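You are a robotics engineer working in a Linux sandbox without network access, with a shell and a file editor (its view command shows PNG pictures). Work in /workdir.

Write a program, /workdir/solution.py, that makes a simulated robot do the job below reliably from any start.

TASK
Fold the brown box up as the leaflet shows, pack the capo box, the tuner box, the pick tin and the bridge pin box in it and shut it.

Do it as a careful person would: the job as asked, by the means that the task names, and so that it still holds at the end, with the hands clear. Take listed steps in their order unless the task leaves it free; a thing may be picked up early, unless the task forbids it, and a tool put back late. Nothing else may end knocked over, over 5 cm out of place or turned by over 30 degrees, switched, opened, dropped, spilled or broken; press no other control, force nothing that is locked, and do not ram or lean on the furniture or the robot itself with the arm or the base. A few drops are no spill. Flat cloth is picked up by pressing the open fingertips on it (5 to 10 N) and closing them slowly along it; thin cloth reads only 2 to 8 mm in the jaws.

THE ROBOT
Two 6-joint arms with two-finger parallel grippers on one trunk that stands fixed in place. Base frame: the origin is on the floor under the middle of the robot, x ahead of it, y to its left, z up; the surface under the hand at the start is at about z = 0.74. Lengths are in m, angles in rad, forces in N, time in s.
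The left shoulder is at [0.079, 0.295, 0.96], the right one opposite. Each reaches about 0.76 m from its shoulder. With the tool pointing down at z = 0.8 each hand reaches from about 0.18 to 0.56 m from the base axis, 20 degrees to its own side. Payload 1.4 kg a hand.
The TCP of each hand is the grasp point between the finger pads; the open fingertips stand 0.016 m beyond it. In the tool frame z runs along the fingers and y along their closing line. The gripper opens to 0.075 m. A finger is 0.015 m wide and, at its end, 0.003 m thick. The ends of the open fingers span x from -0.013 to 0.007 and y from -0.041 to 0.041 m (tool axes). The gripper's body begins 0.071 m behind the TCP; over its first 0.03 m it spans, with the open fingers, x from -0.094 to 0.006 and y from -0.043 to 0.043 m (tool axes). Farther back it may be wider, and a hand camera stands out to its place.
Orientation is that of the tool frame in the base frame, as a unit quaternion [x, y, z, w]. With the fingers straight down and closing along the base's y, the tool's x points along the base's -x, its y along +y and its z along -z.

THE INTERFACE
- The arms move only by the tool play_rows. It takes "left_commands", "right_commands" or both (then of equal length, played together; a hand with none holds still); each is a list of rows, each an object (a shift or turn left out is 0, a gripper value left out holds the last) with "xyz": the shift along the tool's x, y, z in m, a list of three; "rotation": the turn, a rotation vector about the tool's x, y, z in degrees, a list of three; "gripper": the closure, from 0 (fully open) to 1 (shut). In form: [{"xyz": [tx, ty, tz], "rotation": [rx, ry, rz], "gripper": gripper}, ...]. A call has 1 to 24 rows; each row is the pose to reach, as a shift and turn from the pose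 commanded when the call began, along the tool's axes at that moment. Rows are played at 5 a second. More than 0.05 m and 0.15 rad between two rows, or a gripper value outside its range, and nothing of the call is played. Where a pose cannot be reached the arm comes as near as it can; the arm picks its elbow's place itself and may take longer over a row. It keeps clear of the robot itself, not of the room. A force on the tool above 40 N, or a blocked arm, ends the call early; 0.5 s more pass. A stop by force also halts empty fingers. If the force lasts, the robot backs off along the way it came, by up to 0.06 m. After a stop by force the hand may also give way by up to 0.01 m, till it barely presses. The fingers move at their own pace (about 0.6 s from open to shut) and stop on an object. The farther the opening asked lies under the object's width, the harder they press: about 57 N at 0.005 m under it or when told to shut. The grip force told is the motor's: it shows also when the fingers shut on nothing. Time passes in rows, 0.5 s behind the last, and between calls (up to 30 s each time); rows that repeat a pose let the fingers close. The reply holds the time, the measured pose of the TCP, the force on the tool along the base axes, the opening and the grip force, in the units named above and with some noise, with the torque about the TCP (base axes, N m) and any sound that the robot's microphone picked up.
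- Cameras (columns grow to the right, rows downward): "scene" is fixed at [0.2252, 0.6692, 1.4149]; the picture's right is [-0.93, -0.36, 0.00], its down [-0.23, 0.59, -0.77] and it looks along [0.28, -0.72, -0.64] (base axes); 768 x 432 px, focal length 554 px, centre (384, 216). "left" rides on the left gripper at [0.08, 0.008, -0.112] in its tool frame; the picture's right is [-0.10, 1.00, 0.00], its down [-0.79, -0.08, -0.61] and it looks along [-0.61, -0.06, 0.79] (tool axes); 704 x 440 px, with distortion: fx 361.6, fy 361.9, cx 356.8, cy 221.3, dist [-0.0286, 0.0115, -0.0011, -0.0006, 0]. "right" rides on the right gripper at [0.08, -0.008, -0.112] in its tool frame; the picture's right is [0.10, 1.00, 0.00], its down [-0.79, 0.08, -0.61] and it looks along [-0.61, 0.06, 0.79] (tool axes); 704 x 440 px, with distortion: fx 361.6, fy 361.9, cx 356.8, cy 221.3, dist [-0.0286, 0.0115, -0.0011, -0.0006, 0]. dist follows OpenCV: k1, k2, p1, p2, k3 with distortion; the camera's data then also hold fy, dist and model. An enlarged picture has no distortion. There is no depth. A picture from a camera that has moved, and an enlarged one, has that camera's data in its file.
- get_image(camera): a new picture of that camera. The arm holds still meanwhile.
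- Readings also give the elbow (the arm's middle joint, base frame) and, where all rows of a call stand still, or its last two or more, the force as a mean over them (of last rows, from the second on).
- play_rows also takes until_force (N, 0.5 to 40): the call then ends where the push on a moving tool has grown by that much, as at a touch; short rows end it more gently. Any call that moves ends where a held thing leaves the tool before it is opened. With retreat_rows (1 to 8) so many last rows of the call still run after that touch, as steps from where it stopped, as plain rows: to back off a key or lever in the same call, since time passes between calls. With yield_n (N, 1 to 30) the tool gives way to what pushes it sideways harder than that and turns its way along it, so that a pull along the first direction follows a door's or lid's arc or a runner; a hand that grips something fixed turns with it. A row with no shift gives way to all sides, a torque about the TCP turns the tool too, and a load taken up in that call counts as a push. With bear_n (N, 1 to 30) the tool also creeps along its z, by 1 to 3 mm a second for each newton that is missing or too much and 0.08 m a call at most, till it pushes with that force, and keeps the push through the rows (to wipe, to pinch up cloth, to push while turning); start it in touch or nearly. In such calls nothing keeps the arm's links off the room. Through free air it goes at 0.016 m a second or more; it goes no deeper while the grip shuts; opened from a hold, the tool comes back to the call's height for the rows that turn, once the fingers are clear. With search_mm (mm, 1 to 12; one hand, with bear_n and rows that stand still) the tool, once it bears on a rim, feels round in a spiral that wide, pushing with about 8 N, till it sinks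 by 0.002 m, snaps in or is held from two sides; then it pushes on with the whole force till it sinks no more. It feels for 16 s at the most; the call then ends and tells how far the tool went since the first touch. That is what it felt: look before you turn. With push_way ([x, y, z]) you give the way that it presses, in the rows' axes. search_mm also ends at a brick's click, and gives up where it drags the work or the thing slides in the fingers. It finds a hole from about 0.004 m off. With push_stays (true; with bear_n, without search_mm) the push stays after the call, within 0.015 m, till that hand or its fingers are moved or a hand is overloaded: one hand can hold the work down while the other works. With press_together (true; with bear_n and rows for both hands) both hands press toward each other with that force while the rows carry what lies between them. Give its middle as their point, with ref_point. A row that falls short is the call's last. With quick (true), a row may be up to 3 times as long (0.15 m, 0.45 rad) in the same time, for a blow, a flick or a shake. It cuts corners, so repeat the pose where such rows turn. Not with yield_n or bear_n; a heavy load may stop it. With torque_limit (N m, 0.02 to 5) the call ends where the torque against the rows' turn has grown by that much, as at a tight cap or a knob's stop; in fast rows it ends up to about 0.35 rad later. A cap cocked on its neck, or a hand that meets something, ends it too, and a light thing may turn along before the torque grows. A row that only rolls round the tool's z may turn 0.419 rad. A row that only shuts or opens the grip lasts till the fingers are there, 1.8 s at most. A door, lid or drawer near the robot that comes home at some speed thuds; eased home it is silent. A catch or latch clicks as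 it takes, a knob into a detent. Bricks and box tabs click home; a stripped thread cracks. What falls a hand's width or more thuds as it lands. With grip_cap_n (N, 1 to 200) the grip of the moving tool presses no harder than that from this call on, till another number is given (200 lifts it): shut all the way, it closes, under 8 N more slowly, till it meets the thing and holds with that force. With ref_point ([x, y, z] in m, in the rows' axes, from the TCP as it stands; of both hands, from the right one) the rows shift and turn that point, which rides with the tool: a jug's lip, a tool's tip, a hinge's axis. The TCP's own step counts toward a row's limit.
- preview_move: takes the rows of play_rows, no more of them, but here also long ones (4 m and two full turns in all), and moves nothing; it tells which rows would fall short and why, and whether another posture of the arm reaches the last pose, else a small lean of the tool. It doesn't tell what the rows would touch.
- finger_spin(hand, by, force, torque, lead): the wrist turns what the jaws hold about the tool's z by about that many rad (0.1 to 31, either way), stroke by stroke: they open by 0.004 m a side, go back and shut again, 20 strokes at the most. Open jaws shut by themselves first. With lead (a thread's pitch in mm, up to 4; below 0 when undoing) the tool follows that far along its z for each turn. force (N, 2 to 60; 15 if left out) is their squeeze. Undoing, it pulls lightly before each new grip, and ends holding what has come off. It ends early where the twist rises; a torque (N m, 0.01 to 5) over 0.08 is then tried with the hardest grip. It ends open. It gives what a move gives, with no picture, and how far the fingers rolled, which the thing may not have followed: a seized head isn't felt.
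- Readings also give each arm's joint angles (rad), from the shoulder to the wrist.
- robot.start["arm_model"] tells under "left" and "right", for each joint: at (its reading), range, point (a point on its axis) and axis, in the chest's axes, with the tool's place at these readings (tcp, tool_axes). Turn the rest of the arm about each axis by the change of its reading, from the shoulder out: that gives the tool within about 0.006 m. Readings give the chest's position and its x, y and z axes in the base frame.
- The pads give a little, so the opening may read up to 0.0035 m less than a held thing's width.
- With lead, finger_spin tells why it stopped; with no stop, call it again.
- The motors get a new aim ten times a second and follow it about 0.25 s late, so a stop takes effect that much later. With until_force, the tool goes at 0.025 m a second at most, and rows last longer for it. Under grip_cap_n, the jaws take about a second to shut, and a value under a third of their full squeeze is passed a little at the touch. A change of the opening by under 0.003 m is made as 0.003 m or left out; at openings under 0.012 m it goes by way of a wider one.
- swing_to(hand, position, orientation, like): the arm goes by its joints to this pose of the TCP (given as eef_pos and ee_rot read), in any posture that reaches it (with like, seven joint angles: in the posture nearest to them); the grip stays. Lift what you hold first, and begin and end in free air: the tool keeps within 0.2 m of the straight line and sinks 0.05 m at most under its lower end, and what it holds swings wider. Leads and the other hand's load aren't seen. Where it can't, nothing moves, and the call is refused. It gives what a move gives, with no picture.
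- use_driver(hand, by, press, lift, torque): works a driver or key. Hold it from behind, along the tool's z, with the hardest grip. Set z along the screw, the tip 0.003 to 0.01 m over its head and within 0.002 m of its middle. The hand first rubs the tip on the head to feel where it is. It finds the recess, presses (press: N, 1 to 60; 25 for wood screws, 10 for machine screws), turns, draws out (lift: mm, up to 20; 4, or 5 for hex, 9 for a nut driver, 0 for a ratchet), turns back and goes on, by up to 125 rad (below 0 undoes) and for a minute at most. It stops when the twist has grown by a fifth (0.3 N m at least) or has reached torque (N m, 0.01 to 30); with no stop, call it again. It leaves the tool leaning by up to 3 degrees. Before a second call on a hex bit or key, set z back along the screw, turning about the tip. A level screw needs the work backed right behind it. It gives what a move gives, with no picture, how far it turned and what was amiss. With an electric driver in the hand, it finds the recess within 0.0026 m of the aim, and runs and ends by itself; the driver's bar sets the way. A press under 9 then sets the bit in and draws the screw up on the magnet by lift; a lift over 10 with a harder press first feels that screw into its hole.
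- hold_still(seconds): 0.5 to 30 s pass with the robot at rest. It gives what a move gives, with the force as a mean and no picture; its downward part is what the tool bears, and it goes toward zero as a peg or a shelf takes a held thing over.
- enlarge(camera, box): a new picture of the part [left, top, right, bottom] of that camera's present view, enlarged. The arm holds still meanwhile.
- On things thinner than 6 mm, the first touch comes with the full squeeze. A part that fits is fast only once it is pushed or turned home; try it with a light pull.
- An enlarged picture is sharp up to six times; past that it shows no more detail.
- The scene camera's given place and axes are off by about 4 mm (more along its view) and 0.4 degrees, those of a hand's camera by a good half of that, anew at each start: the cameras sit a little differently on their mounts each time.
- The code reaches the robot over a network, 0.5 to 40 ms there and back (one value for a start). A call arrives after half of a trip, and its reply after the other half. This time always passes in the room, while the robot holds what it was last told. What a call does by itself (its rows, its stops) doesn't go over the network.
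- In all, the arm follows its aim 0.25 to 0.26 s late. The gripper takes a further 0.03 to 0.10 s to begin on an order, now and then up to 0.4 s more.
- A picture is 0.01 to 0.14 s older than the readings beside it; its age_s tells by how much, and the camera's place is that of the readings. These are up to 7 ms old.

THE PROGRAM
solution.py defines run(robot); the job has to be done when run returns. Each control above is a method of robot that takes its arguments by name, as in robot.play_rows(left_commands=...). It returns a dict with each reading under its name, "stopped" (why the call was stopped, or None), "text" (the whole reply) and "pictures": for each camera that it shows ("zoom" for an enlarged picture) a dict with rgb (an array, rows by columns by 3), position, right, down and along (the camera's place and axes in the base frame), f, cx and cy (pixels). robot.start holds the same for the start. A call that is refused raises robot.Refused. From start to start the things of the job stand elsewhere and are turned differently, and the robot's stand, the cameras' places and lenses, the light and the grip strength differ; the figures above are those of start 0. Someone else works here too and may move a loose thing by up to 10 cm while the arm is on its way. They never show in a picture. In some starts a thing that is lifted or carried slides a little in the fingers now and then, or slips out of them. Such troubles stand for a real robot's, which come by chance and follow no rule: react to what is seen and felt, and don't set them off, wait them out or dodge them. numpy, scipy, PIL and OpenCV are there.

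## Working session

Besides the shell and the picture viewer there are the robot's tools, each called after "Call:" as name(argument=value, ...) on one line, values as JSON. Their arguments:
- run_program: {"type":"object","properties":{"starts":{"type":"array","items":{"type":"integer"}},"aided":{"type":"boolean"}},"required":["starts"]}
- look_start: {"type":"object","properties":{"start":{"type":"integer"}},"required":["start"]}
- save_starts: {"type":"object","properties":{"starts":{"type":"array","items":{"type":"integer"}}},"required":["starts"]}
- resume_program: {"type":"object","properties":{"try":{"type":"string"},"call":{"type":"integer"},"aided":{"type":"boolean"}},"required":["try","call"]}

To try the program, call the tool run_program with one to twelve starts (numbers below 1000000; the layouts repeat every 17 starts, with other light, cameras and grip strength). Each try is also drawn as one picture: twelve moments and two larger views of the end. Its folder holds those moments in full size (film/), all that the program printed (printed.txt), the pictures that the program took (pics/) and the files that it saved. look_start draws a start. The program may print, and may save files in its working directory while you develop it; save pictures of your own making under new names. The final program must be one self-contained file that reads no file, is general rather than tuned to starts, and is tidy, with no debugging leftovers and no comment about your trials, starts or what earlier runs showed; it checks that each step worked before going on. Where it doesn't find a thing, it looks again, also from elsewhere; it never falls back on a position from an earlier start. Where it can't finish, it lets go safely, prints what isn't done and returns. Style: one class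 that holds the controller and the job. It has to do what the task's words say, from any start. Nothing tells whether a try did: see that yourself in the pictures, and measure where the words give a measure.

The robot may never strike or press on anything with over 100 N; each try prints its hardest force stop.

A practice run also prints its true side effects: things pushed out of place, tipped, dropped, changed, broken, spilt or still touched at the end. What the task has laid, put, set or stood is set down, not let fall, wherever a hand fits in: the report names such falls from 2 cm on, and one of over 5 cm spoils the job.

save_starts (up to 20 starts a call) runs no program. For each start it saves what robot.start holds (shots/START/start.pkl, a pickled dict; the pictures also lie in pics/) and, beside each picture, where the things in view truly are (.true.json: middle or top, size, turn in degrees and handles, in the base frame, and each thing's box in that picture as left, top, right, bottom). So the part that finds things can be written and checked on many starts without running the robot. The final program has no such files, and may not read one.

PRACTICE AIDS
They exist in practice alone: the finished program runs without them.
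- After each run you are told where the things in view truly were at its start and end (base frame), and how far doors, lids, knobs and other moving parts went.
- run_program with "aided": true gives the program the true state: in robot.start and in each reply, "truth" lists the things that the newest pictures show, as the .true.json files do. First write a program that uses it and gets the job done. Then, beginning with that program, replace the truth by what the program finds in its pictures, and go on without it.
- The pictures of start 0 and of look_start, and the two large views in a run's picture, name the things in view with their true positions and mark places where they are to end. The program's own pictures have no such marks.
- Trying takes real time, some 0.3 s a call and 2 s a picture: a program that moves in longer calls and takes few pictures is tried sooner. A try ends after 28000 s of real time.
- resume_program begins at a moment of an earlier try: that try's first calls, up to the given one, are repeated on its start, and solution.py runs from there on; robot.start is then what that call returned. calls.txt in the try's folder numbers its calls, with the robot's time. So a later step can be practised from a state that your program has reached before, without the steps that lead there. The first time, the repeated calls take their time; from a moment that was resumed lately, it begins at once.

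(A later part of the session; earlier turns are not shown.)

```bash
cd /workdir; sed -n 1,440p fin/3class.py
```

```text
class BoxPacker:
    def __init__(self, robot):
        self.robot, self.last = robot, robot.start
        self.command = {s: links(s, self.joints(s))[-1] for s in HAND}
        self.mount = {s: inv(self.command[s]) @ camera_pose(self.last["pictures"][HAND[s]]) for s in HAND}
        self.errors = {s: np.zeros(15) for s in HAND}  # of the joints (6), the camera's mount (6) and the shoulder's place (3)
        self.goal, self.push = dict(self.command), {s: np.zeros(6) for s in HAND}
        self.gap = {s: self.opening(s) for s in HAND}
        self.box, self.folds, self.seen, self.worked = lying(0.4, 0, 0), dict.fromkeys(CREASES, 0.0), np.zeros(len(CREASES)), ()
        self.clicks, self.lifted = 0, {}  # lifted: where a hand can set down what it carries
        self.stages = ["tray_steps", "lid_steps", "packing_steps", "shutting_steps"]
        self.views, self.things, self.tries, self.table_edge = [], {}, [], 0

    # ------------------------------------------------------------------------------------- the arms
    def joints(self, s):
        return np.delete(np.array(self.last[HAND[s] + "_joint angles"]), 2)

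    def opening(self, s):
        return 1000 * self.last[HAND[s] + "_finger_gap"]

    def lag(self, s):
        return joints_for(s, self.command[s])[0] - self.joints(s)

    def posture(self, s):
        """The joint angles with their flex and play."""
        return self.joints(s) + FLEX * torques(s, self.joints(s))[0] - PLAY * np.tanh(self.lag(s) / 0.003)

    def tool(self, s):
        """Where the tool truly is."""
        return corrected(s, self.posture(s), self.errors[s])

    def motors(self, s, t):
        """The joint readings at which the tool truly has this pose, and their margin."""
        q, margin = joints_for(s, pose(-self.errors[s][12:]) @ t)
        return q - self.errors[s][:6] - FLEX * torques(s, q)[0], margin

    def placed(self, s, t):
        return self.box @ mirrored(s, t)

    def local(self, s, t):
        return mirrored(s, inv(self.box) @ t)

    def here(self, s):
        return self.local(s, self.goal[s])

    def call(self, control, **arguments):
        try:
            reply = getattr(self.robot, control)(**arguments)
        except self.robot.Refused as refusal:
            raise RuntimeError(refusal)
        self.last = {**self.last, **reply}
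        self.clicks += reply["text"].partition("heard")[2].count("click")
        return reply

    def rows(self, s, commands):
        steps = [between(self.command[s], t) for t in commands]
        return [{"xyz": step[:3].tolist(), "rotation": np.degrees(step[3:]).tolist()} for step in steps]

    def play(self, rows, gaps):
        """Plays poses and openings. Card may slide out of the jaws; any other stop is trouble."""
        while any(rows.values()):
            rows, gaps = self.in_short_rows(rows, gaps)
            commands = {s: self.rows(s, rows[s][:24]) for s in rows}
            for s in gaps:
                for row, gap in zip(commands[s], gaps[s]):
                    row["gripper"] = float(np.clip(1 - gap / OPEN, 0, 1))
            reply, played = self.call("play_rows", **{HAND[s] + "_commands": commands[s] for s in rows}), 24
            self.command.update({s: rows[s][:24][-1] for s in rows})
            if reply["stopped"] or "short by" in reply["text"]:
                self.command = {s: links(s, self.joints(s))[-1] for s in HAND}
                if self.lifted or "left the tool" not in (reply["stopped"] or ""):
                    raise RuntimeError(reply["stopped"] or "a pose was out of reach")
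                played, count = int(reply["stopped"].split()[3]) - 1, len(next(iter(rows.values())))
                rows = {s: rows.get(s) or [self.aim(s, self.goal[s], self.push[s])] * count for s in HAND}
                gaps = {s: gaps.get(s) or [self.gap[s]] * count for s in HAND}
            rows, gaps = ({s: values[played:] for s, values in table.items()} for table in (rows, gaps))

    def in_short_rows(self, rows, gaps):
        """Halves the steps that are too long for one row."""
        k = 0
        while k < len(next(iter(rows.values()))):
            before = {s: rows[s][k - 1] if k else self.command[s] for s in rows}
            if max(max(np.linalg.norm(between(before[s], rows[s][k]).reshape(2, 3), axis=1) / (0.048, 0.147)) for s in rows) < 1:
                k += 1
                continue
            for s in rows:
                rows[s].insert(k, blend(before[s], rows[s][k], 0.5))
            for values in gaps.values():
                values.insert(k, values[max(k - 1, 0)])
        return rows, gaps

    def aim(self, s, t, push, lead=0):
        """The command that brings the soft arm to a pose and makes it push there; lead gets moving joints over their friction."""
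        q = self.motors(s, t)[0]
        weight, load = torques(s, q, push)
        if push.any():
            load *= STRAIN / max(STRAIN, np.linalg.norm(between(links(s, q)[-1], links(s, q + load / GAIN)[-1])[:3]))
        return within(s, q + load / GAIN + SAG[0] + SAG[1] * weight + lead * (0.9 * (STICK[0] + STICK[1] * abs(weight)) + PLAY))

    def move(self, s, mine, others=(), step=15, swing=0.09, rest=0):
        """Leads this hand and the other through way points (box frame), by at most step (mm) and swing (rad) a row."""
        paths = {hand: list(path) for hand, path in ((s, mine), (-s, others)) if len(path)}
        legs, states = max(map(len, paths.values())), {}
        for hand, path in paths.items():
            states[hand] = [(self.goal[hand], self.push[hand], self.gap[hand])]
            for point in path + [to()] * (legs - len(path)):
                goal, push, gap = point if isinstance(point, tuple) else to(point)
                if push is not None:
                    push = (np.r_[push, 0, 0, 0][:6] * (1, hand, 1, hand, 1, hand)).reshape(2, 3) @ self.box[:3, :3].T
                new = (None if goal is None else self.placed(hand, goal), None if push is None else push.ravel(), gap)
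                states[hand].append(tuple(old if value is None else value for old, value in zip(states[hand][-1], new)))
        counts = np.ones(legs)
        for hand, path in states.items():
            for k, (a, b) in enumerate(zip(path, path[1:])):
                shift, angle = np.linalg.norm(between(a[0], b[0]).reshape(2, 3), axis=1)
                elbows = [max(0.55, self.motors(hand, state[0])[0][2]) for state in (a, b)]  # a stretched arm must go slowly
                counts[k] = max(counts[k], 1000 * shift / step, angle / swing, np.linalg.norm(a[1] - b[1]) / 2, abs(a[2] - b[2]) / 25,
                                np.ptp(elbows) / np.interp(min(elbows), (0.6, 1.2), (0.05, 0.25)))
        rows, gaps = {}, {}
        for hand, path in states.items():
            rows[hand], openings, before, lead = [], [], self.joints(hand), np.zeros(6)
            for a, b, count in zip(path, path[1:], np.ceil(counts - 1e-6)):
                for share in np.arange(1, count + 1) / count:
                    goal, push = blend(a[0], b[0], share), a[1] + share * (b[1] - a[1])
                    q = self.motors(hand, goal)[0]
                    moving = abs(q - before) > 0.0015
                    lead, before = np.where(moving, np.sign(q - before), lead / 2), np.where(moving, q, before)
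                    rows[hand].append(self.aim(hand, goal, push, lead))
                    openings.append(a[2] + share * (b[2] - a[2]))
            rows[hand] += [self.aim(hand, goal, push, 0.6 * lead)] * rest
            if any(state[2] != self.gap[hand] for state in path):
                gaps[hand] = openings + openings[-1:] * rest
            self.goal[hand], self.push[hand], self.gap[hand] = path[-1]
        self.play(rows, gaps)

    def way(self, s, t, count=0):
        """Poses (box frame) by which a hand gets to another one, turning all its joints evenly."""
        start, end = (joints_for(s, goal)[0] for goal in (self.goal[s], self.placed(s, t)))
        return [self.local(s, links(s, q)[-1]) for q in np.linspace(start, end, 1 + (count or 1 + int(max(abs(end - start)) / 0.4)))[1:]]

    def travel(self, s, mine, others=None):
        """Goes through free air to a way point for this hand and one for the other."""
        points = {hand: point if isinstance(point, tuple) else to(point) for hand, point in ((s, mine), (-s, others)) if point is not None}
        self.move(s, *([to(t, SLACK, gap) for t in self.way(hand, goal, 4 * (len(points) - 1))] for hand, (goal, _, gap) in points.items()),
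                  step=35, swing=0.14, rest=1)

    def reaches(self, s, path):
        """Whether the robot would lead a hand through these poses, with a little room to spare toward its body."""
        commands = [self.aim(s, moved(self.placed(s, t), u=-10, z=-10), np.zeros(6)) for t in self.way(s, path[0]) + path[1:]]
        return "short by" not in self.call("preview_move", **{HAND[s] + "_commands": self.rows(s, commands)})["text"]

    def swing(self, s, t):
        """Sends an arm by its joints to a pose (box frame), whatever it was told before."""
        command = self.aim(s, self.placed(s, t), np.zeros(6))
        self.call("swing_to", hand=HAND[s], position=command[:3, 3].tolist(), orientation=Rotation.from_matrix(command[:3, :3]).as_quat().tolist(),
                  like=np.insert(joints_for(s, command)[0], 2, 0).tolist())
        self.command[s], self.goal[s], self.push[s] = command, self.placed(s, t), np.zeros(6)

    def settle(self, *hands):
        """Coaxes free hands to within a millimetre of their goals."""
        for _ in range(5):
            rows = {}
            for s in hands:
                if np.linalg.norm(carry(self.tool(s), TIP) - carry(self.goal[s], TIP)) > 0.001:
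                    off, weight = self.motors(s, self.goal[s])[0] - self.motors(s, self.tool(s))[0], torques(s, self.joints(s))[0]
                    edge = np.sign(off) * (SAG[0] + SAG[1] * weight) + 0.85 * (STICK[0] + STICK[1] * abs(weight))
                    lead = np.sign(off) * np.maximum(edge, np.sign(off) * self.lag(s))
                    rows[s] = [within(s, self.joints(s) + np.where(abs(off) > 0.001, off + lead, self.lag(s)))]
            self.play(rows, {})

    def grip(self, s, what=None, thickness=0, force=200):
        """Shuts the jaws with at most that force, and makes sure that they hold something that thick (mm)."""
        self.call("play_rows", grip_cap_n=force, **{HAND[s] + "_commands": [{"gripper": 1.0}] * 2})
        self.gap[s] = 0
        if what:
            self.holds(s, what, thickness)

    def holds(self, s, what, thickness):
        if not max(1, thickness - 4.5) < self.opening(s) < thickness + 4:
            raise RuntimeError(f"the {what} is not in the {HAND[s]} hand")

    def let_go(self):
        """Slackens both hands; each then sets down what it carries, opens, and draws back, or else sideways, out of the work."""
        lifted, self.lifted = self.lifted, {}
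        for s in HAND:
            self.goal[s], self.push[s], self.gap[s] = self.tool(s), np.zeros(6), self.opening(s)
        with suppress(RuntimeError):
            self.move(1, [to(), to()], [to(), to()])
        stuck = sorted(HAND, key=lambda hand: (hand in lifted, -self.goal[hand][2, 3]))
        for s in stuck * 2:
            if s not in stuck:
                continue
            with suppress(RuntimeError):
                if s in lifted and self.opening(s) > 1:
                    place = lifted.pop(s)
                    self.move(s, [moved(place, z=1000 * max(0, (self.here(s) - place)[2, 3])), place], rest=1)
            self.goal[s] = self.tool(s)
            back = drawn_back(self.here(s), 55)
            if carry(self.placed(s, back), hand_points(self.gap[s] + 24))[:, 0].min() < BODY:
                back = moved(self.here(s), v=90, z=5) if self.here(s)[1, 3] < 0.09 else moved(self.here(s), z=55)
            with suppress(RuntimeError):
                self.move(s, [to(gap=min(OPEN, self.gap[s] + 24)), to(), to(), back, moved(back, v=20, z=40)])
                self.travel(s, self.lookout(s))
                stuck.remove(s)
        for s in HAND:
            with suppress(RuntimeError):
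                self.swing(s, self.lookout(s))

    # ---------------------------------------------------------------------------------- the cameras
    def view(self, s):
        """A new picture of a hand's camera (0: the scene's), with the arms blanked out."""
        name = HAND.get(s, "scene")
        picture = self.call("get_image", camera=name)["pictures"][name]
        view = view_of(picture, self.tool(s) @ nudged(self.mount[s], self.errors[s][6:12]) if s else camera_pose(picture))
        for hand in HAND:
            tool = self.tool(hand)
            for (a, b), radius in zip(*shell(hand, joints_for(hand, tool)[0], self.opening(hand))):
                for point in np.linspace(a, b, 12):
                    depth = carry(inv(view["pose"]), point)[2]
                    if depth > 1.5 * radius + 0.01:
                        spot = np.clip(pixels(view, point), -4000, 4000).astype(int).tolist()
                        cv2.circle(view["free"], spot, int(view["focal"][0] * radius / depth) + 3, 0, -1)
            for finger in (1, -1):
                points = carry(tool, finger_points(self.opening(hand), (finger,)))
                if carry(inv(view["pose"]), points)[:, 2].min() > 0.02:
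                    fill(view["free"], hull(pixels(view, points)), 0)
        for kind in ("card", "bare", "other"):
            view[kind] *= view["free"]
        return view

    def calibrate(self):
        """Learns each arm's joint errors and camera mount from views of the flat blank and from touches on it."""
        self.box = lying(0, 0, 0)
        for s in HAND:
            self.swing(s, at((220, 430, 220), lean(10, 10, 20)))
        x, y, yaw, _ = find_blank(self.view(0))
        flat, spread = panel_frames(np.eye(4), {}), np.repeat([0.05, 0.002, 0.005, 0.006], [6, 3, 3, 3])
        blank, sights, touches, numbers = np.array([x, y, yaw]), [], [], np.zeros(33)

        def meaning(numbers):
            return lying(*blank + numbers[:3] * (0.05, 0.05, 5)), dict(zip(HAND, numbers[3:].reshape(2, -1) * spread))

        def errors(numbers):
            box, arms = meaning(numbers)
            return np.concatenate([weight @ between(box @ seen, corrected(s, q, arms[s]) @ nudged(self.mount[s], arms[s][6:12]))
                                   for s, q, seen, weight in sights]
                                  + [[(carry(corrected(s, q, arms[s]), finger_points(0))[:, 2].min() - TOUCH) / 0.0006 for s, q in touches], numbers])
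        for s in HAND:
            for u, v, *leaning in CALIBRATION:
                self.travel(s, to(viewing((420 + u, 500 * s * y + v, 0), lean(*leaning), 300), gap=0))
                view = self.view(s)
                guess = inv(lying(*find_blank(view)[:3])) @ view["pose"]
                scale = np.repeat([0.03, 0.08], 3)
                step, sureness, (found, sought) = fitted(lambda n: ([{**view, "pose": nudged(guess, n)}], flat), np.zeros(6), scale, (24, 16, 8, 4, 2))
                if found.sum() > max(60, 0.7 * sought.sum()):
                    doubt = np.linalg.inv(sureness) * np.outer(scale, scale) + np.diag(np.repeat([0.0006, 0.002], 3) ** 2)
                    sights.append((s, self.posture(s), nudged(guess, step), np.linalg.inv(np.linalg.cholesky(doubt))))
                    numbers = least_squares(errors, numbers, loss="soft_l1", f_scale=2).x
                    self.errors = meaning(numbers)[1]
            self.travel(s, at((220, 430, 220), lean(10, 10, 20)))
        good = np.linalg.norm(errors(numbers)[:-33].reshape(-1, 6), axis=1) < 7
        if any(sum(ok for ok, sight in zip(good, sights) if sight[0] == s) < 6 for s in HAND):
            raise RuntimeError("the views of the blank do not agree")
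        self.box = meaning(numbers)[0]
        for axes in (lean(45, 12), lean(20, 5, 90)):
            spot = at((400 - 1000 * self.box[0, 3], 60, 0), axes)
            self.travel(1, *[to(moved(spot, z=50), gap=0)] * 2)
            self.move(1, *[[moved(spot, z=15), to(spot, (0, 0, -3))]] * 2, step=10, rest=2)
            touches += [(s, self.posture(s)) for s in HAND]
            self.move(1, *[[to(moved(spot, z=15), SLACK), moved(spot, z=50)]] * 2, step=20)
        self.box, self.errors = meaning(least_squares(errors, numbers, loss="soft_l1", f_scale=2).x)
        # The views hardly tell how far ahead it all lies; on that the motors' readings are taken at their word.
        ahead = np.mean([links(s, self.joints(s))[-1][0, 3] - self.tool(s)[0, 3] for s in HAND]) - 0.002
        for s in HAND:
            self.errors[s][12] += ahead
            self.goal[s] = self.tool(s)
        self.box[0, 3] += ahead
        self.table_edge = self.box[0, 3] - 0.165

    def lookout(self, s, side=22, far=380):
        """A pose from which a hand sees the whole box."""
        middle = 1000 * carry(self.box, (0.03, 0, 0)) * (1, s, 0)
        return self.local(s, lying(0, 0, 0) @ mirrored(s, viewing((np.clip(middle[0], 370, 480), middle[1] + 20, 15), lean(side, 10, 60), far)))

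    def look(self):
        """Finds the box and the angles of its creases anew, starting from what they should be and from what they were."""
        for side, far in ((22, 380), (10, 420), (32, 420)):
            self.travel(1, *(to(self.lookout(s, side, far), gap=0) for s in HAND))
            views = [self.view(s) for s in HAND]
            belief = np.r_[place_of(self.box), [self.folds[crease] for crease in CREASES]]
            lost = far > 380
            loose = np.array([int(name in self.worked or lost and (not self.clicks or name in "back lid wing tuck")) for name, _ in CREASES])

            def frames(numbers):
                return panel_frames(lying(*numbers[:3]), dict(zip(CREASES, numbers[3:])))

            def score(numbers):
                return covered(views, frames(numbers)) - 0.5 * abs(numbers - belief)[3:].sum()
            places = belief[:3] + np.mgrid[-3:4, -3:4, -3:4].reshape(3, -1).T * (0.04, 0.04, 20) if lost else [belief[:3]]
            rough = max(places, key=lambda place: score(np.r_[place, belief[3:]]))
            rough = searched(lambda place: score(np.r_[place, belief[3:]]), rough, (0.015, 0.015, 5), [[]] * 3)
            rough = max((searched(score, np.r_[rough, folds], np.r_[0.005, 0.005, 2, 6 * loose], [[]] * 3 + [[0, 20, 45, 70, 90] * k for k in loose])
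                         for folds in (belief[3:], np.where(loose, self.seen, belief[3:]))), key=score)
            numbers, _, (found, sought) = fitted(
                lambda n: ([{**view, "pose": nudged(view["pose"], step)} for view, step in zip(views, n[-12:].reshape(2, 6))], frames(n)),
                np.r_[rough, np.zeros(12)], np.r_[0.005, 0.005, 2, 2 + 3 * loose, np.tile(np.repeat([0.001, 0.003], 3), 2)], (6, 4, 3, 2))
            if found.sum() > max(80, 0.7 * sought.sum()):
                self.box, self.seen, self.views = lying(*numbers[:3]), numbers[3:-12], views
                self.folds = dict(zip(CREASES, self.seen))
                return
        raise RuntimeError("the box is not to be seen")

    def expect(self, s=0, **folds):
        """Notes the angles at which creases should now stand."""
        self.folds.update({(name, s if (name, s) in CREASES else 0): angle for name, angle in folds.items()})

    def fold(self, name, s=0):
        return self.folds[name, s]

    def lid_folds(self, **others):
        return {"back": self.fold("back"), "lid": self.fold("lid"), **others}

    # -------------------------------------------------------------------------------------- folding
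    def under_body(self):
        """How far (mm) the flat blank's front end reaches in under the robot's body."""
        return 1000 * (BODY - carry(self.box, [(-0.165, v, 0) for v in (-0.08, 0.08)])[:, 0].min())

    def slide_blank(self, mm):
        """Drags the flat blank away from the robot, under a fingertip of each hand; it follows them about half the way."""
        spot = moved(on_floor(4, 60), u=350 - 1000 * self.box[0, 3])
        self.travel(1, *[to(moved(spot, z=60), gap=0)] * 2)
        self.move(1, *[[moved(spot, z=10), to(spot, (0, 0, -4))]] * 2, rest=1)
        self.box = moved(self.box, u=2 * mm)
        self.move(1, *[[to(spot, (3, 0, -4))]] * 2, step=10, rest=2)
        self.move(1, *[[to(moved(spot, z=6), SLACK), moved(spot, z=50)]] * 2)
        self.box = moved(self.box, u=-mm)

    def tip_blank(self, s):
        """Pins the far side wall down and tips the blank up by its near edge: that creases the far side and lifts the near one."""
        def pin(z):
            return at((-20, 102, z), lean(33, 0, 90), CORNER)

        def tipping(tilt):
            squeeze, lift = np.interp(tilt, (0, 15), (4.5, 9)), np.interp(tilt, (0, 20), (0, 1.8))
            return to(on_blank_edge(tilt), rot("x", tilt) @ (0, -squeeze, lift))
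        if self.fold("side", -s) > 55:
            self.take_side(-s, to(on_blank_edge(0, 8, 70), gap=OPEN), 0)
            self.move(-s, [side_grip(0, 9)], swing=0.04)
            return
        self.travel(s, to(on_blank_edge(0, 8, 70), gap=OPEN), to(pin(70), gap=OPEN))
        if self.fold("side", -s) > 10:
            self.move(-s, [pin(15), pin(3), to(push=(0, 0, -22))], step=10)
            return
        self.move(s, [on_blank_edge(0, 7, 15)], [pin(15)], rest=1)
        self.settle(1, -1)
        self.move(s, [on_blank_edge(0, 4), to(push=(0, 0, -4))], [pin(3), to(push=(0, 0, -22))], step=6)
        self.move(s, [to(on_blank_edge(0), (0, -4.5, -4))], step=2, rest=1)
        self.move(s, [tipping(tilt) for tilt in (0.5, 2, 5, *range(9, 46, 4), 39, 33, 27, 21)])
        self.move(s, [to(on_blank_edge(19), SLACK), on_blank_edge(19, 25)])
        self.expect(-s, side=18)

    def fold_side(self, s):
        """Folds a side wall well past upright, so that it springs back to upright; works where along it the arms reach best."""
        middle = self.box
        self.box = middle @ pose((np.clip(0.39 - middle[0, 3], -0.04, 0.045), 0, 0))
        try:
            self.turn_side(s)
        finally:
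            self.box = middle

    def turn_side(self, s):
        def under(v, z):
            return at((0, v, z), lean(52, 12), TIP + (0, 0.013, 0))
        hold, start = [on_floor(4), to(push=(0, 0, -20))], max(34, self.fold("side", s))
        if self.fold("side", s) < (20 if self.again() else 9):
            self.tip_blank(s)
            self.move(s, [to(under(150, 50), gap=24), under(140, 12), under(116, 10)], swing=0.14)
            self.move(-s, [to(None, SLACK, max(40, self.gap[-s])), to(), moved(self.here(-s), z=50), to(on_floor(56), gap=0), *hold])
        else:
            self.travel(s, to(under(150, 80), gap=24), to(on_floor(80), gap=0))
            low = 4.5 + min(15, max(0, self.fold("side", s) - 15) / 4)
            self.move(s, [under(137, 16), under(137, low + 2)], [on_floor(13), *hold], step=20)
            self.move(s, [under(137, low)])
            self.settle(s)
            self.move(s, [under(128, low + 0.5), under(120, low + 3)], step=5)
        angles = (*np.arange(start, 95, 8), 98, 109, 120, 131, 142, 150, 157)
        self.move(s, [on_side(angle, np.interp(angle, (90, 130, 142, 157), (5, 7, 11, 23))) for angle in angles], rest=2)
        for force in (27, 30):
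            if carry(self.tool(s), TIP)[2] > TABLE + 0.0145:
                self.move(s, [on_side(157, force)], rest=2)
        self.move(s, [on_side(angle, max(0, angle - 90) / 10) for angle in (130, 115, 100, 88)] + [moved(on_side(85, 0)[0], v=15, z=30)])
        self.move(s, [moved(self.here(s), z=30)], [to(push=SLACK), on_floor(75, 40)], step=25)
        self.expect(s, side=88, **{ear: -30 for ear in ("fear", "bear") if self.fold(ear, s) < 30})

    def fold_ears(self, s):
        """Turns both ears of a side wall in, well past square, and stands the wall up again."""
        ears = [name for name in ("fear", "bear") if self.fold(name, s) < 68]
        starts = {name: min(self.fold(name, s), 40) - 18 for name in ears}
        self.travel(s, on_ear(ears[0], starts[ears[0]], 0, 10, 55) if ears else beside_wall(70, 0, 10, 55), to(on_floor(80), gap=0))
        self.move(-s, [on_floor(13), on_floor(4), to(push=(0, 0, -12))], step=25)
        for name, start in starts.items():
            self.move(s, [on_ear(name, start, 0, 10, 45), on_ear(name, start, 0, 8)], step=30, swing=0.14)
            self.move(s, [on_ear(name, angle, np.interp(angle, (-30, 20, 60, 160), (0.5, 1.5, 1.2, 1.3)))
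                          for angle in np.linspace(start + 20, 160, 10)], swing=0.14, rest=1)
            self.move(s, [on_ear(name, angle) for angle in (120, 95, 70)] + [on_ear(name, 65, up=45)], step=30, swing=0.14)
            self.expect(s, **{name: 85})
        self.move(s, [beside_wall(70, 0, 10, 40), beside_wall(70, 0, 8), beside_wall(92, 3)], step=25, swing=0.14, rest=1)
        self.move(s, [beside_wall(80, 0, 5), beside_wall(80, 0, 5, 55)], [to(), to(push=SLACK), on_floor(75, 40)], step=25)
        self.expect(s, side=87)

    def take_side(self, s, other=None, u=40):
        """Takes the box by a side wall, while the other hand goes to a way point."""
        self.travel(s, to(drawn_back(side_grip(u), 65), gap=40), other)
        self.move(s, [side_grip(u)], step=25)
        self.grip(s, "side wall", 2.8)

    def arch(self, s):
        """Lifts the box by a side wall, so that the other hand gets at the flat front end; creases the back wall against the table."""
        def arched(pitch, back=0):
            """The floor with its front raised and the back wall folded, drawn nearer, while the tuck's end rests on the table."""
            hinge, nearer = np.array([69, 0, HALF]) / 1000, 2 * pitch + (1000 * self.box[0, 3] - 382) * min(1, pitch / 32)
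            return moved(pose(hinge, rot("y", pitch)) @ pose(-hinge), u=-nearer, z=207 * np.sin(np.radians(pitch - back)))
        self.take_side(s, to(moved(drawn_back(arched(32) @ inner_grip(), 10), v=75), gap=68))
        self.box[0, 3], self.lifted = max(self.box[0, 3], ROLLING), {s: side_grip()}
        self.move(s, [arched(pitch) @ side_grip(tilt=sag) for pitch, sag in ((10, 7), (20, 10), (32, 11))], step=20, rest=1)
        self.holds(s, "side wall", 2.8)
        self.move(-s, [drawn_back(arched(32) @ inner_grip(), mm) for mm in (10, 0)], step=30, swing=0.14)
        self.grip(-s, "inner wall", 2.8)
        arch = [arched(34, 14), arched(41, 32), arched(48, 48)]
        self.move(-s, [to(t @ inner_grip(), (1, 0, 1.5)) for t in arch], [to(t @ side_grip(), (-1, 0, -4)) for t in arch], step=12, rest=1)
        lower = [(arched(pitch, pitch), top, inner) for pitch, top, inner in ((38, 11, 13), (25, 12, 35), (12, 13, 57), (0, 13, 72))]
        self.move(-s, [to(t @ inner_grip(0, top, inner), (0, 0, -2, 0, 0.3)) for t, top, inner in lower],
                  [to(t @ side_grip(), SLACK) for t, _, _ in lower], step=12)
        self.lifted = {}

    def crease_ends(self, s):
        """This hand holds a side wall; the other takes the inner wall by its faces, and creases it and the front wall."""
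        front, top, inner = (self.fold(name) for name in ("front", "top", "inner"))
```

```bash
cd /workdir; sed -n 440,865p fin/3class.py
```

```text
        front, top, inner = (self.fold(name) for name in ("front", "top", "inner"))
        if front + top + inner < 35:
            self.arch(s)
            self.expect(back=13)
        else:
            standing = inner_grip(front, top, max(inner, 65 - front - top))
            self.take_side(s, to(drawn_back(standing, 50), gap=44))
            self.move(-s, [standing], step=20)
            self.grip(-s, "inner wall", 2.8)
        self.move(-s, [to(inner_grip(0, 12, inner), (0, 0, -8, 0, 0.2)) for inner in (80, 92, 108)], [to(push=(0, 0, -12))], rest=1)
        self.move(-s, [to(inner_grip(0, 6, 72), (0, 0, -2, 0, 0.05))]
                  + [to(inner_grip(front, 3, 61 - front / 7), 4.5 * inward("front", {"front": front})) for front in (5, 15, 30, 45, 58, 70)], rest=1)
        end = inner_grip(33, 2, 58)
        self.move(-s, [to(end, SLACK), to(gap=40), to(), drawn_back(end, 50)])
        self.move(s, [to(push=SLACK), to(gap=40), to(), drawn_back(side_grip(), 65)], [moved(self.here(-s), v=30, z=30)], step=20)
        self.expect(front=25, inner=59)

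    def roll_front(self, s):
        """Raises the front wall and rolls the inner wall down over the ears; a wall that is curled already is taken from above."""
        start, curled = max(27, self.fold("front") + 5), self.fold("top") + self.fold("inner") > 88
        below = (jaws((-50, 60), 27, 70) if curled else raising(start, 0, 8))[0]
        self.take_side(-s, to(moved(below, u=max(0, 1000 * (ROLLING - self.box[0, 3])) - 10, z=80), gap=0))
        self.box[0, 3] = max(self.box[0, 3], ROLLING)
        self.move(-s, [side_grip()])
        self.grip(s)
        if curled:
            self.move(s, [to(gap=70), moved(below, u=-5, z=25), below], [to(push=(0, -1, -12))], step=20)
            self.move(s, [jaws((-10, 65), 27, 70, (2, 0, 0))], step=10, rest=1)
            self.move(s, [jaws((-37, 57), 27, 38, (2, 0, 0))], step=10, rest=3)
        else:
            self.move(s, [moved(below, u=-10, z=12), below], step=20)
            steps = [(front, 1 + front / 17) for front in np.linspace(start + 2, 88, 5)]
            self.move(s, [raising(front, force) for front, force in steps], [to(push=(-force / 2, -1, -12)) for _, force in steps], rest=1)
            self.move(s, [raising(75, 1), raising(50), raising(40), rolling(45, 1, 57, 25, 12, clear=12)], [to(push=(0, -1, -12))], step=20)
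        for step in ((52, 1, 60, 25, 12, (1, 0, 0)), (70, 2, 72, 25, 12, (2, 0, -1)), (86, 4, 88, 22, 6, (1.5, 0, -3)),
                     (89, 8, 108, 20, 1, (1, 0, -4)), (90, 12, 125, 18, 0, (2, 0, -4)), (90, 25, 135, 12, -1, (3, 0, -4, 0, 0.05)),
                     (90, 60, 118, 4, -2, (3, 0, -3, 0, 0.08))):
            if step[0] > 88 or not curled:
                self.move(s, [rolling(*step)], rest=1)
        self.grip(s, "front wall", 10)
        self.move(-s, [to(push=SLACK), to(gap=40), to(), drawn_back(side_grip(), 65)], [to(push=(0, 0, -5))], step=20)
        self.press_tabs(s)

    def latch(self, s):
        """Takes the rolled front wall between the jaws again, to press its tabs home."""
        self.travel(s, jaws((-25, 80), 0, 65), on_top(90, v=90))
        self.move(s, [jaws((-25, 18), 0, 65), jaws((-52, 16), -3, 24)], rest=1)
        self.press_tabs(s)

    def press_tabs(self, s):
        """The other hand presses on the wall's top, while this one squeezes the inner wall's foot over the slots."""
        self.box = self.box @ pose((np.clip(carry(self.local(s, self.tool(s)), TIP)[0] + 0.0657, -0.006, 0.006), 0, 0))
        self.move(-s, [on_top(80), on_top(60)], [jaws((-59.5, 15), -3, 12.5)], step=25, swing=0.14)
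        self.settle(-s)
        self.move(-s, [on_top(52, 4), on_top(49, 26)], rest=1)
        for force in (10, 20, 35, 60):
            self.grip(s, force=force)
            self.move(-s, [to()], rest=2)
            if not self.clicks:
                self.move(s, [to(gap=15.5)], rest=3)
            if self.clicks:
                break
        self.move(s, [jaws((-45, 18), 0, 30), jaws((-25, 22), 0, 60)], [on_top(49, 8)], rest=1)
        self.move(s, [moved(jaws((-25, 80), 0, 60)[0], v=30)], [on_top(50), on_top(90, v=80)], step=20)
        self.expect(**dict(front=89, top=82, inner=97) if self.clicks else dict(front=54, top=40, inner=75))

    def take_front(self, s, other=None):
        """Holds the box down by its front wall, while the other hand goes to a way point."""
        self.travel(s, to(moved(front_grip(), z=60), gap=40), other)
        self.move(s, [front_grip()], step=20)
        self.grip(s, "front wall", 9.6, force=12)
        self.move(s, [to(push=(0, 0, -8))])

    def leave_front(self, s, others=()):
        self.move(s, [to(push=SLACK), to(gap=40), to(), to(), moved(front_grip(), z=60)], others, step=20)

    def station(self):
        """A free place nearby that suits the steps to come, with the front crease still on the table; and how much better it is."""
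        now, (low, high) = place_of(self.box), np.array(STATIONS[self.clicks > 0])
        points = np.vstack([carry(frame, points + 0.008 * ways)[::3] for frame, (points, ways) in zip(panel_frames(np.eye(4), self.folds), RIMS)])
        points = points[(points[:, 2] < 0.022) & (points[:, 0] > -0.075)]

        def merit(place):
            overhang = self.table_edge + (0.08 if self.clicks else 0.13) - place[0]
            return -((np.maximum(low - place, 0) * (2000, 300, 3) + np.maximum(place - high, 0) * (700, 300, 3)).sum()
                     + abs(place - now) @ (30, 30, 0.2) + 5000 * max(0, overhang)
                     + 3 * cluttered(self.views, carry(lying(*place), points)).sum())
        best = searched(merit, now, (0.015, 0.015, 4), [[]] * 3)
        return lying(*best), merit(best) - merit(now)

    def shift(self, s):
        """Carries the box by a side wall, just off the table, to its station."""
        goal = self.station()[0]
        self.take_side(s, u=0)
        self.move(s, [moved(side_grip(0), z=8)])
        self.box = goal
        self.move(s, [moved(side_grip(0), z=8), side_grip(0)], step=12, swing=0.06, rest=1)
        self.move(s, [to(gap=40), to(), drawn_back(side_grip(0), 65)], step=20)

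    def raise_lid(self, s):
        """Raises the back wall by the lid's wing, then creases the lid."""
        def clamp(back, lid, push, off=0):
            return to(lid_grip("lid", {"back": back, "lid": lid}, (188, 66), off=off), push)
        back, lid = self.fold("back"), max(0, self.fold("lid"))
        outside = moved(under_lid(back, lid)[0], v=40)
        self.take_front(-s, to(moved(outside, z=60), gap=32))
        self.move(s, [outside], step=25)
        self.move(s, [under_lid(back, lid)], step=12, rest=1)
        self.move(s, [under_lid(angle, lid, 1.5) for angle in np.linspace(back + 7, 88 - lid, 6)], swing=0.14, rest=1)
        self.move(s, [clamp(86 - lid, lid, None, 13), clamp(88 - lid, lid, (-1.5, 0, 0))])
        self.grip(s, "lid", 2.8)
        self.move(s, [clamp(89, 6, (-2.5, 0, 0))], rest=1)
        self.move(s, [clamp(*folds, (-1, 0, -1, 0, -0.1)) for folds in ((80, 25), (65, 50), (52, 72), (45, 94))], rest=1)
        self.move(s, [clamp(44, 48, SLACK), to(gap=40), to(), moved(clamp(44, 48, SLACK)[0], v=80)])
        self.leave_front(-s)
        self.expect(back=43, lid=47)

    def fold_wing(self, s):
        """The other hand clamps the lid; this one turns the wing in by its faces, then sweeps and pinches it flat."""
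        def wing(angle, v=104, off=0):
            return lid_grip("wing", {**upright, "wing": angle}, (188, v), 42 if off else 60, off)

        def fork(v, depth, gap, force=0):
            return to(wing(0, v, depth - gap / 2), (0, -force, 0), gap)
        spots, side, most = (((188, 140), (188, 66)), 42, 118) if self.fold("wing", -s) < 30 else (((252, 88), (221, 57)), 38, 113)
        start, upright = self.fold("wing", s), self.lid_folds(lid=max(self.fold("lid"), 90 - self.fold("back")))
        clamp = lid_grip("lid", upright, spots[1], side)
        ready, near = (pose(lid_grip("lid", self.lid_folds(), spot, side)[:3, 3], clamp[:3, :3]) for spot in spots)
        self.travel(s, to(wing(min(start, 50), 145), gap=40), to(ready, gap=30))
        self.move(-s, [near], step=20)
        self.settle(-s)
        self.grip(-s, "lid", 2.8)
        self.move(-s, [clamp])
        if start < 45:
            self.move(s, [wing(start)], step=25)
            self.grip(s, "wing", 2.8)
            self.move(s, [wing(angle) for angle in np.linspace(start, most, 6)[1:]], swing=0.14, rest=1)
            self.move(s, [wing(95), wing(68), to(gap=24), wing(68, 138)], step=20, swing=0.14)
        self.move(s, [wing(35, 145), fork(128, 20, 32), to(), fork(108, 20, 32)], step=20, swing=0.14)
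        self.settle(s)
        for *where, force in ((87, 20, 32, 4), (74, 20, 29, 8), (60, 20, 23, 9), (52, 18, 20, 6), (52, 13.1, 14.5, 1)):
            self.move(s, [fork(*where, force)], [to(push=(0, -force, 0))], step=12, rest=1)
        self.move(s, [to(wing(0, 56, 21), SLACK, 60), to(), wing(0, 125, 21)], [to(push=SLACK)], rest=1)
        self.move(-s, [near, to(gap=30), to(), ready])
        self.expect(s, wing=92)

    def fold_tuck(self, s):
        """Turns the tuck in by its faces, with the lid leaned back and under a light pull."""
        def tuck(back, lid, angle):
            return lid_grip("tuck", {"back": back, "lid": lid, "tuck": angle}, (256, 48), 62)
        back, lid, start = self.fold("back"), self.fold("lid"), self.fold("tuck")
        self.take_front(-s, to(drawn_back(tuck(back, lid, start), 45), gap=40))
        self.move(s, [tuck(back, lid, start)], step=25)
        self.grip(s, "tuck", 2.8)
        steps = ((0, 0, 20, 0), (1, 10, 50, 1.5), (2, 18, 80, 2.5), (2, 24, 112, 3))
        steps = [(tuck(back - b, lid - l, angle), pull) for b, l, angle, pull in steps if angle > start]
        self.move(s, [to(t, (0.3 * pull, 0, pull, 0, -0.2)) for t, pull in steps], [to(push=(-pull, 0, -8)) for _, pull in steps], swing=0.14, rest=1)
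        end = tuck(back, lid - 2, 60)
        self.move(s, [to(tuck(back - 1, lid - 12, 85), (0, 0, 1.5)), to(end, SLACK), to(gap=24), drawn_back(end, 45)],
                  [to(push=(-1, 0, -8)), to(push=(0, 0, -8))], step=20, swing=0.14)
        self.leave_front(-s, [moved(self.here(s), v=30)])
        self.expect(tuck=50)

    def square_front(self, s):
        """Presses the rolled front wall's top down square, now that no hand needs to hold it any more."""
        self.travel(s, on_top(90, v=8))
        self.move(s, [on_top(60, v=8)], step=25)
        self.settle(s)
        self.move(s, [on_top(52, 4, 8), on_top(49, 26, 8), to(push=(9, -4, -30))], rest=2)
        self.move(s, [on_top(50, v=8), on_top(90, v=8)])

    def shut(self, s):
        """This hand brings back wall and lid over; the other stops the box, guides the tuck in and presses the lid down."""
        def behind(back, lid, clear=0):
            return against("lid", {"back": back, "lid": lid}, (178, -12), lean(57, 0, 15), OPEN, -1, clear)
        stop, first = against("front", {"front": 90}, (-104, 0), lean(22, 35, 90)), behind(self.fold("back"), self.fold("lid"), 8)
        self.travel(s, to(moved(first, u=-5, v=140, z=10), gap=OPEN), to(moved(stop, u=-20, z=60), gap=0))
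        self.move(s, [first], [moved(stop, u=-8), stop], step=20)
        self.settle(-s)
        self.move(s, [behind(48, 45), behind(55, 50), behind(63, 55)], rest=1)
        for back, lid, force in ((75, 48, 2), (90, 44, 5), (90, 62, 5)):
            self.move(s, [to(straddling(back, lid), (-force, 0, -1))], [to(push=(force, 0, 0))], rest=1)
        self.move(s, [to(push=(0, 0, -1))], [to(push=SLACK), moved(stop, u=-12, z=20), moved(on_tuck(57, 49, 10), u=-25, z=5), on_tuck(57, 49, 10)])
        self.settle(-s)
        for lid, tuck, held in ((60, 55, 62), (62, 72, 62), (62, 90, 62), (62, 102, 62), (71, 100, 68), (79, 96, 76)):
            push = 0.11 * (tuck - 55) * inward("tuck", {"back": 90, "lid": lid, "tuck": tuck})
            self.move(-s, [to(on_tuck(lid, tuck), push)], [to(straddling(90, held), (-push[0], 0, -1))], rest=1)
        self.move(-s, [to(push=SLACK), moved(self.here(-s), u=-20, z=40)], [to(push=(0, 0, -2))])
        self.move(-s, [on_lid(74, 8), to(on_lid(82), (0, 0, -3)), to(on_lid(89), (0, 0, -3))], [to(push=SLACK), moved(self.here(s), z=20)], rest=2)
        self.move(-s, [to(push=SLACK), on_lid(90, 50)], [moved(self.here(s), v=30, z=50)])
        self.expect(back=89, lid=91, tuck=88)

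    # -------------------------------------------------------------------------------------- packing
    def survey(self, s, x, y, side):
        """A picture of the table round a spot, from the hand's own side."""
        bearing, reach = np.degrees(np.arctan2(s * y - 0.3, x - 0.06)), np.hypot(x - 0.06, s * y - 0.3)
        axes = rot("z", bearing) @ lean(side, np.interp(reach, (0.25, 0.4, 0.65), (-10, 8, 35)), 90)
        self.travel(s, to(self.local(s, lying(0, 0, 0) @ mirrored(s, viewing((1000 * x, 1000 * s * y, 0), axes, 380))), gap=OPEN), self.lookout(-s, 36))
        return self.view(s)

    def find(self, name):
        """Searches for a thing, first where it was last seen; gives the hand that is over it, and its picture."""
        def hints():
            if name in self.things:
                yield self.things[name][0][:2, 3]
            for view in (*self.views, None):
                misfit, place, _ = find_thing(view or self.view(0), name)
                if misfit < 6:
                    yield place[:2, 3]
            yield from ((x, s * y) for x, y in ((0.4, 0.2), (0.4, 0.33), (0.58, 0.22), (0.25, 0.08)) for s in HAND)
        for spot in hints():
            for side in (-12, 6):
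                s = 1 if carry(inv(self.box), (*spot, TABLE))[1] > 0 else -1
                view = self.survey(s, *spot, side)
                misfit, place, size = find_thing(view, name)
                if misfit < 1.8 and np.linalg.norm(place[:2, 3] - spot) < 0.06:
                    self.things[name] = place, size
                    return s, view
                if misfit > 12:
                    break
                spot = place[:2, 3]
        raise RuntimeError(f"the {name} is not to be found")

    def slots(self, s, name):
        """The freest places in the box for a thing, and what speaks against each."""
        size, own, slots = self.things[name][1], THINGS[name][3], []
        for row, side, flip in [(row, side, flip) for row in ROWS for side in (s, -s) for flip in (90, -90)]:
            slot = self.box @ pose(np.array([row, side * (68 - size[0] / 2), 2 * HALF]) / 1000, rot("z", flip))
            shared = self.shared_ground(name, slot, size)
            slots.append((shared, moved(slot, z=18 * (shared > 300)), 0.05 * (row != own) + 0.1 * (side != s)))
        return [(slot, cost) for shared, slot, cost in slots if shared < 150 + min(slot[0] for slot in slots)]

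    def shared_ground(self, name, place, size):
        """How much (mm2) of a thing's ground at this place other things cover too."""
        return sum(cv2.intersectConvexConvex(*(hull(block(*thing)[:, :2] * 1000) for thing in ((place, size), other)))[0]
                   for key, other in self.things.items() if key != name)

    def in_the_way(self, t, gap):
        """How many points of a hand would be in the box's walls or lid."""
        points, count = carry(t, hand_points(gap)), 0
        for frame, corners in zip(panel_frames(self.box, self.folds)[1:], OUTLINES[1:]):
            local = carry(inv(frame), points) * 1000
            count += (inside(corners, local) & (abs(local[:, 2] - HALF) < 4)).sum()
        return count

    def plan(self, s, name, views):
        """The best way to take a thing and set it in, if there is one: the tool's pose on the thing, the width held, the thing's place to be."""
        (place, size), plans, slots = self.things[name], [], self.slots(s, name)

        def ease(t, heights):
            angles, margins = zip(*(joints_for(s, moved(t, z=z)) for z in heights))
            return min(*margins, *(1.9 - abs(q[5]) for q in angles), 0.3)
        for quarter, tilt in [(quarter, tilt) for quarter in range(4) for tilt in range(0, 21, 5) if size[1 - quarter % 2] < 64]:
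            width = size[1 - quarter % 2]
            hold = at((0, 0, size[2] / 2 + tilt / 18), rot("z", 90 * quarter) @ lean(0, tilt), (0.0005, 0, 0.009))
            reach = min(ease(place @ hold, (0, 40)), ease(drawn_back(place @ hold, 70), (0,)))
            if reach > 0:
                points = carry(place @ hold, hand_points(width + 14))
                points = points[(points[:, 2] < TABLE + 0.075) & (abs(carry(inv(place), points)[:, :2]) > np.add(size[:2], 8) / 2000).any(1)]
                cost = 0.003 * cluttered(views, points).sum() + 0.03 * self.in_the_way(place @ hold, OPEN) + 0.08 * (quarter % 2) + tilt / 1000
                plans += [(min(reach, ease(slot @ hold, (0, 60))) - cost - against_it - 0.03 * self.in_the_way(slot @ hold, width + 5), hold, width, slot)
                          for slot, against_it in slots if ease(slot @ hold, (0, 60)) > 0]
        for merit, hold, width, slot in sorted(plans, key=lambda plan: -plan[0]):
            take, put = self.local(s, place @ hold), self.local(s, slot @ hold)
            if merit > -0.12 * self.tries.count(self.tries[-1]) and self.reaches(s, [drawn_back(take, 70), take, *self.route(s, take, put), put]):
                return hold, width, slot

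    def route(self, s, take, put):
        """Poses that lift a thing, carry it low round the box's corner, turn it beside the box and bring it over its place."""
        spin = (joints_for(s, self.placed(s, put))[0] - joints_for(s, self.placed(s, take))[0]) @ (-1, 0, 0, 0, 0, 1)
        angle = rotvec(put[:3, :3] @ take[:3, :3].T)[2]
        angle += 2 * np.pi * np.round((spin - angle) / (2 * np.pi))
        corner, beside = moved(take, v=max(0, 165 - 1000 * take[1, 3]), z=30)[:3, 3], np.array([-0.015, 0.175, put[2, 3] + 0.03])
        low = [pose(corner + min(1, share) * (beside - corner), turn((0, 0, max(0, share - 0.5) * angle)) @ take[:3, :3]) for share in np.linspace(0, 1.5, 7)]
        return [moved(take, z=30), *low, moved(low[-1], z=28), moved(put, z=58)]

    def draw_near(self, s, name):
        """Slides a thing under a fingertip toward the room beside the box."""
        place, size = self.things[name]
        middle = 1000 * self.local(s, place)[:3, 3] + (0, 0, size[2])
        way = (np.array([0, 185, size[2]]) - middle) * (middle[1] > 130, 1, 0)
        shoulder = 1000 * self.local(s, pose((0.06, 0.3 * s, 0)))[:2, 3] - middle[:2]
        u, v = shoulder / np.linalg.norm(shoulder) * np.interp(np.linalg.norm(shoulder), (400, 680), (5, 48))
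        axes = lean(v, -u - np.interp(place[0, 3], (BODY, BODY + 0.09), (28, 0)), 90)
        self.travel(s, to(at(middle + (0, 0, 60), axes), gap=0))
        self.move(s, [at(middle + (0, 0, 10), axes), to(at(middle, axes), (0, 0, -5))], rest=1)
        end = middle + way * min(1, 90 / np.linalg.norm(way))
        self.move(s, [at(end, axes), to(), to(push=SLACK), at(end + (0, 0, 70), axes)], step=10)
        self.things[name] = pose(self.placed(s, pose(end / 1000))[:3, 3] * (1, 1, 0) + (0, 0, TABLE), place[:3, :3]), size

    def pack(self, name):
        """Takes a thing, carries it low to the box, sets it down on the floor and looks that it lies there."""
        s, view = self.find(name)
        plan = self.plan(s, name, [view, *self.views])
        if not plan:
            return self.draw_near(s, name)
        (hold, width, slot), before = plan, self.things[name][0]
        self.travel(s, drawn_back(self.local(s, before @ hold), 70))
        misfit, place, size = find_thing(self.view(s), name)
        if misfit < 2.5:
            self.things[name] = place @ pose(r=rot("z", 180 * (place[:3, 0] @ before[:3, 0] < 0))), size
        place, size = self.things[name]
        if misfit >= 2.5 and self.tries.count(self.tries[-1]) % 2 or max(abs(place_of(inv(before) @ place)) / (0.018, 0.018, 15)) > 1:
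            raise RuntimeError(f"the {name} is not where it was")
        take, put = self.local(s, place @ hold), self.local(s, slot @ hold)
        self.move(s, [to(drawn_back(take, 28), gap=width + 14)], step=20)
        self.settle(s)
        self.move(s, [take], step=10, rest=1)
        self.grip(s, name, width, force=25)
        self.lifted = {s: take}
        lift, *route = self.route(s, take, put)
        self.move(s, [lift])
        self.holds(s, name, width)
        self.move(s, route, step=22, swing=0.12)
        self.settle(s)
        self.lifted = {s: put}
        self.holds(s, name, width)
        self.move(s, [moved(put, z=10), to(put, (0, 0, -1.5))], step=10, rest=1)
        self.lifted = {}
        self.move(s, [to(push=SLACK), to(gap=width + 6), to(), to(), drawn_back(put, 25), moved(drawn_back(put, 25), z=70)], step=12)
        self.things[name] = slot, size
        self.inspect(s)

    def inspect(self, s):
        """Looks into the box; what is neither seen there nor covered is not packed."""
        self.travel(s, to(at((0, 30, 135), lean(0, 8, 90)), gap=OPEN))
        view = self.view(s)
        for name in [name for name in self.things if self.packed(name)]:
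            misfit, place, size = find_thing(view, name)
            if misfit < 8:
                self.things[name] = place, size
            elif self.shared_ground(name, *self.things[name]) < 300:
                del self.things[name]

    def packed(self, name):
        if name not in self.things:
            return False
        corners = 1000 * carry(inv(self.box), block(*self.things[name]))
        return bool(np.all((corners[:, :2] > (-55, -80)) & (corners[:, :2] < (64, 80))))

    # -------------------------------------------------------------------------------------- the job
    def tray_steps(self):
        """Steps in their order: name, whether it is seen to be done, the creases that it works, and the way to do it."""
        fold, s = self.fold, self.nearer_hand()
        flat = max(fold("side", 1), fold("side", -1)) < 9
        first = s if flat else max(HAND, key=lambda hand: fold("side", hand))
        rolled, ears = self.clicks > 0 or fold("front") > 75 and fold("top") + fold("inner") > 115, "side fear bear"
        yield "drawing the blank out", not flat or self.under_body() < 0, "", self.slide_blank, self.under_body() + 10
        for hand in (first, -first):
            name = f"the {HAND[hand]} side"  # a wall that went far enough has bent its ears back
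            firm = abs(fold("fear", hand)) + abs(fold("bear", hand)) > 36 or self.tries.count(name) > 1
            yield name, rolled or firm and fold("side", hand) > 68, ears, self.fold_side, hand
        yield "placing the box", rolled or self.placed_well("placing the box"), "side", self.shift, s
        for hand in (-first, first):
            yield f"the {HAND[hand]} ears", rolled or min(fold("fear", hand), fold("bear", hand), fold("side", hand) - 12) > 68, ears, self.fold_ears, hand
        yield "creasing the ends", rolled or (fold("top") + fold("inner") > 45 and fold("front") > 13), "side back front top inner", self.crease_ends, s
        yield "the front wall", rolled, "front top inner", self.roll_front, -s
        yield "the tabs", self.clicks > 0, "front top inner", self.latch, -s

    def lid_steps(self):
        fold, s = self.fold, self.nearer_hand()
        yield "placing the tray", self.placed_well("placing the tray"), "", self.shift, s
        yield "the lid", fold("back") > 30 and fold("lid") > 28, "back lid", self.raise_lid, -s
        for hand in HAND:
            yield f"the {HAND[hand]} wing", fold("wing", hand) > 84, "back lid wing", self.fold_wing, hand
        yield "the tuck", fold("tuck") > 32, "back lid tuck", self.fold_tuck, -s
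        yield "squaring the front wall", "squaring the front wall" in self.tries[-1:], "", self.square_front, s

    def packing_steps(self):
        yield "placing the open box", self.things or self.placed_well("placing the open box"), "", self.shift, self.nearer_hand()
        for name in THINGS:
            yield f"packing the {name}", self.packed(name), "", self.pack, name

    def shutting_steps(self):
        back, lid = self.fold("back"), self.fold("lid")
        yield "shutting the lid", back > 80 and back + lid > 172, "back lid wing tuck", self.shut, -self.nearer_hand()

    def nearer_hand(self):
        return 1 if self.box[1, 3] > 0 else -1

    def placed_well(self, name):
        """Whether another place would be little better; the more so if the box has just been placed."""
        return self.station()[1] < (120 if name in self.tries[-1:] else 40 if name in self.tries else 12)

    def again(self):
        """Whether the present step has been tried before."""
        return self.tries[-1] in self.tries[:-1]

    def attempt(self, name, step, *arguments):
        """Runs a step; on trouble both hands let go."""
        try:
            step(*arguments)
            return True
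        except RuntimeError as trouble:
            print(f"Trouble with {name}: {trouble}")
            self.let_go()
            return False

    def work(self):
        """Goes through the stages; within each it always does the first step that is not seen to be done."""
        self.look()
        while self.stages:
            todo = [step for step in getattr(self, self.stages[0])() if not step[1]]
            if not todo:
                self.stages.pop(0)
                continue
            name, _, creases, step, argument = todo[0]
            if self.tries.count(name) > 7:
                raise RuntimeError(f"{name} failed again and again")
            self.tries.append(name)
            self.worked = creases.split()
            self.attempt(name, step, argument)
            self.look()

    def run(self):
        try:
            if not any(self.attempt("the calibration", self.calibrate) for _ in range(3)):
                raise RuntimeError("the arms could not be calibrated")
            self.work()
            print("The box is folded, packed and shut.")
        except RuntimeError as trouble:
            print(f"Gave up: {trouble}. Not done:", ", ".join(step[0] for stage in self.stages for step in getattr(self, stage)() if not step[1]))


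def run(robot):
    BoxPacker(robot).run()
```

```bash
cd /workdir; cat tools/th2.py | head -50; ls runs/118_start48 runs/118_start48/pics | head -30; head -30 runs/118_start48/log.txt; cat tools/lay.py
```

```text
import sys,json,glob,numpy as np,cv2
G={}; exec(''.join(open('/workdir/fin/%s.py'%f).read() for f in ('1geo',)),G); globals().update(G)
def load(f):
    p=json.load(open(f[:-4]+'.json')); p=p.get('camera',p) if isinstance(p.get('camera'),dict) else p
    p['rgb']=cv2.imread(f)[...,::-1]
    return view_of(p,camera_pose(p))
if __name__=='__main__':
  for f in sys.argv[1:]:
    v=load(f); out=[]
    for n in THINGS:
        m,p,s=find_thing(v,n); out.append('%-28s'%('-' if p is None else '%.1f (%.0f %.0f %.0f)%s'%(m,*(place_of(p)*(1000,1000,1)),'' if s[1]>30 else 'S')))
    print(f.split('/')[-1][:-4].ljust(10),np.round(v['white'],2),*out)
runs/118_start48:
calls.txt
film
film.png
log.txt
pics
printed.txt
solution.py

runs/118_start48/pics:
000_left.json
000_left.png
000_right.json
000_right.png
000_scene.json
000_scene.png
003_scene.json
003_scene.png
005_left.json
005_left.png
008_left.json
008_left.png
010_left.json
010_left.png
013_left.json
013_left.png
015_left.json
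015_left.png
018_left.json
018_left.png
== the calibration 
Trouble with the calibration: the views of the blank do not agree
== the calibration 
Trouble with the calibration: the views of the blank do not agree
== the calibration 
Trouble with the calibration: the views of the blank do not agree
Gave up: the arms could not be calibrated. Not done: drawing the blank out, the right side, the left side, placing the box, the left ears, the right ears, creasing the ends, the front wall, the tabs, placing the tray, the lid, the left wing, the right wing, the tuck, squaring the front wall, placing the open box, packing the capo box, packing the tuner box, packing the pick tin, packing the bridge pin box, shutting the lid
end c132 t=226 box 381 -81 z741 yaw -5 tilt 0 
TRIES {} troubles ('the calibration', 'the calibration', 'the calibration')
import json,glob,pickle,numpy as np
def layout(k):
    out={}
    for f in glob.glob('/workdir/shots/%d/pics/*.true.json'%k):
        d=json.load(open(f))
        for t in (d if isinstance(d,list) else d.get('things',d)):
            if 'size' in t and not t['name'].startswith('brown box '): out[t['name']]=t
    return out
if __name__=='__main__':
  for k in range(17):
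    L=layout(k); print(k,' '.join('%s(%d,%d,%d)'%(n.split()[0],*(1000*np.array(t['centre'][:2])),t['yaw']%180) for n,t in L.items() if n in('capo box','tuner box','pick tin','bridge pin box')))
    print('     ',' '.join('%s(%d,%d|%dx%dx%d)'%(n.replace(' ','_')[:14],*(1000*np.array(t['centre'][:2])),*(1000*np.array(t['size']))) for n,t in L.items() if n not in('brown box','capo box','tuner box','pick tin','bridge pin box') and abs(t['centre'][1])<0.52 and 'lead' not in n))
```

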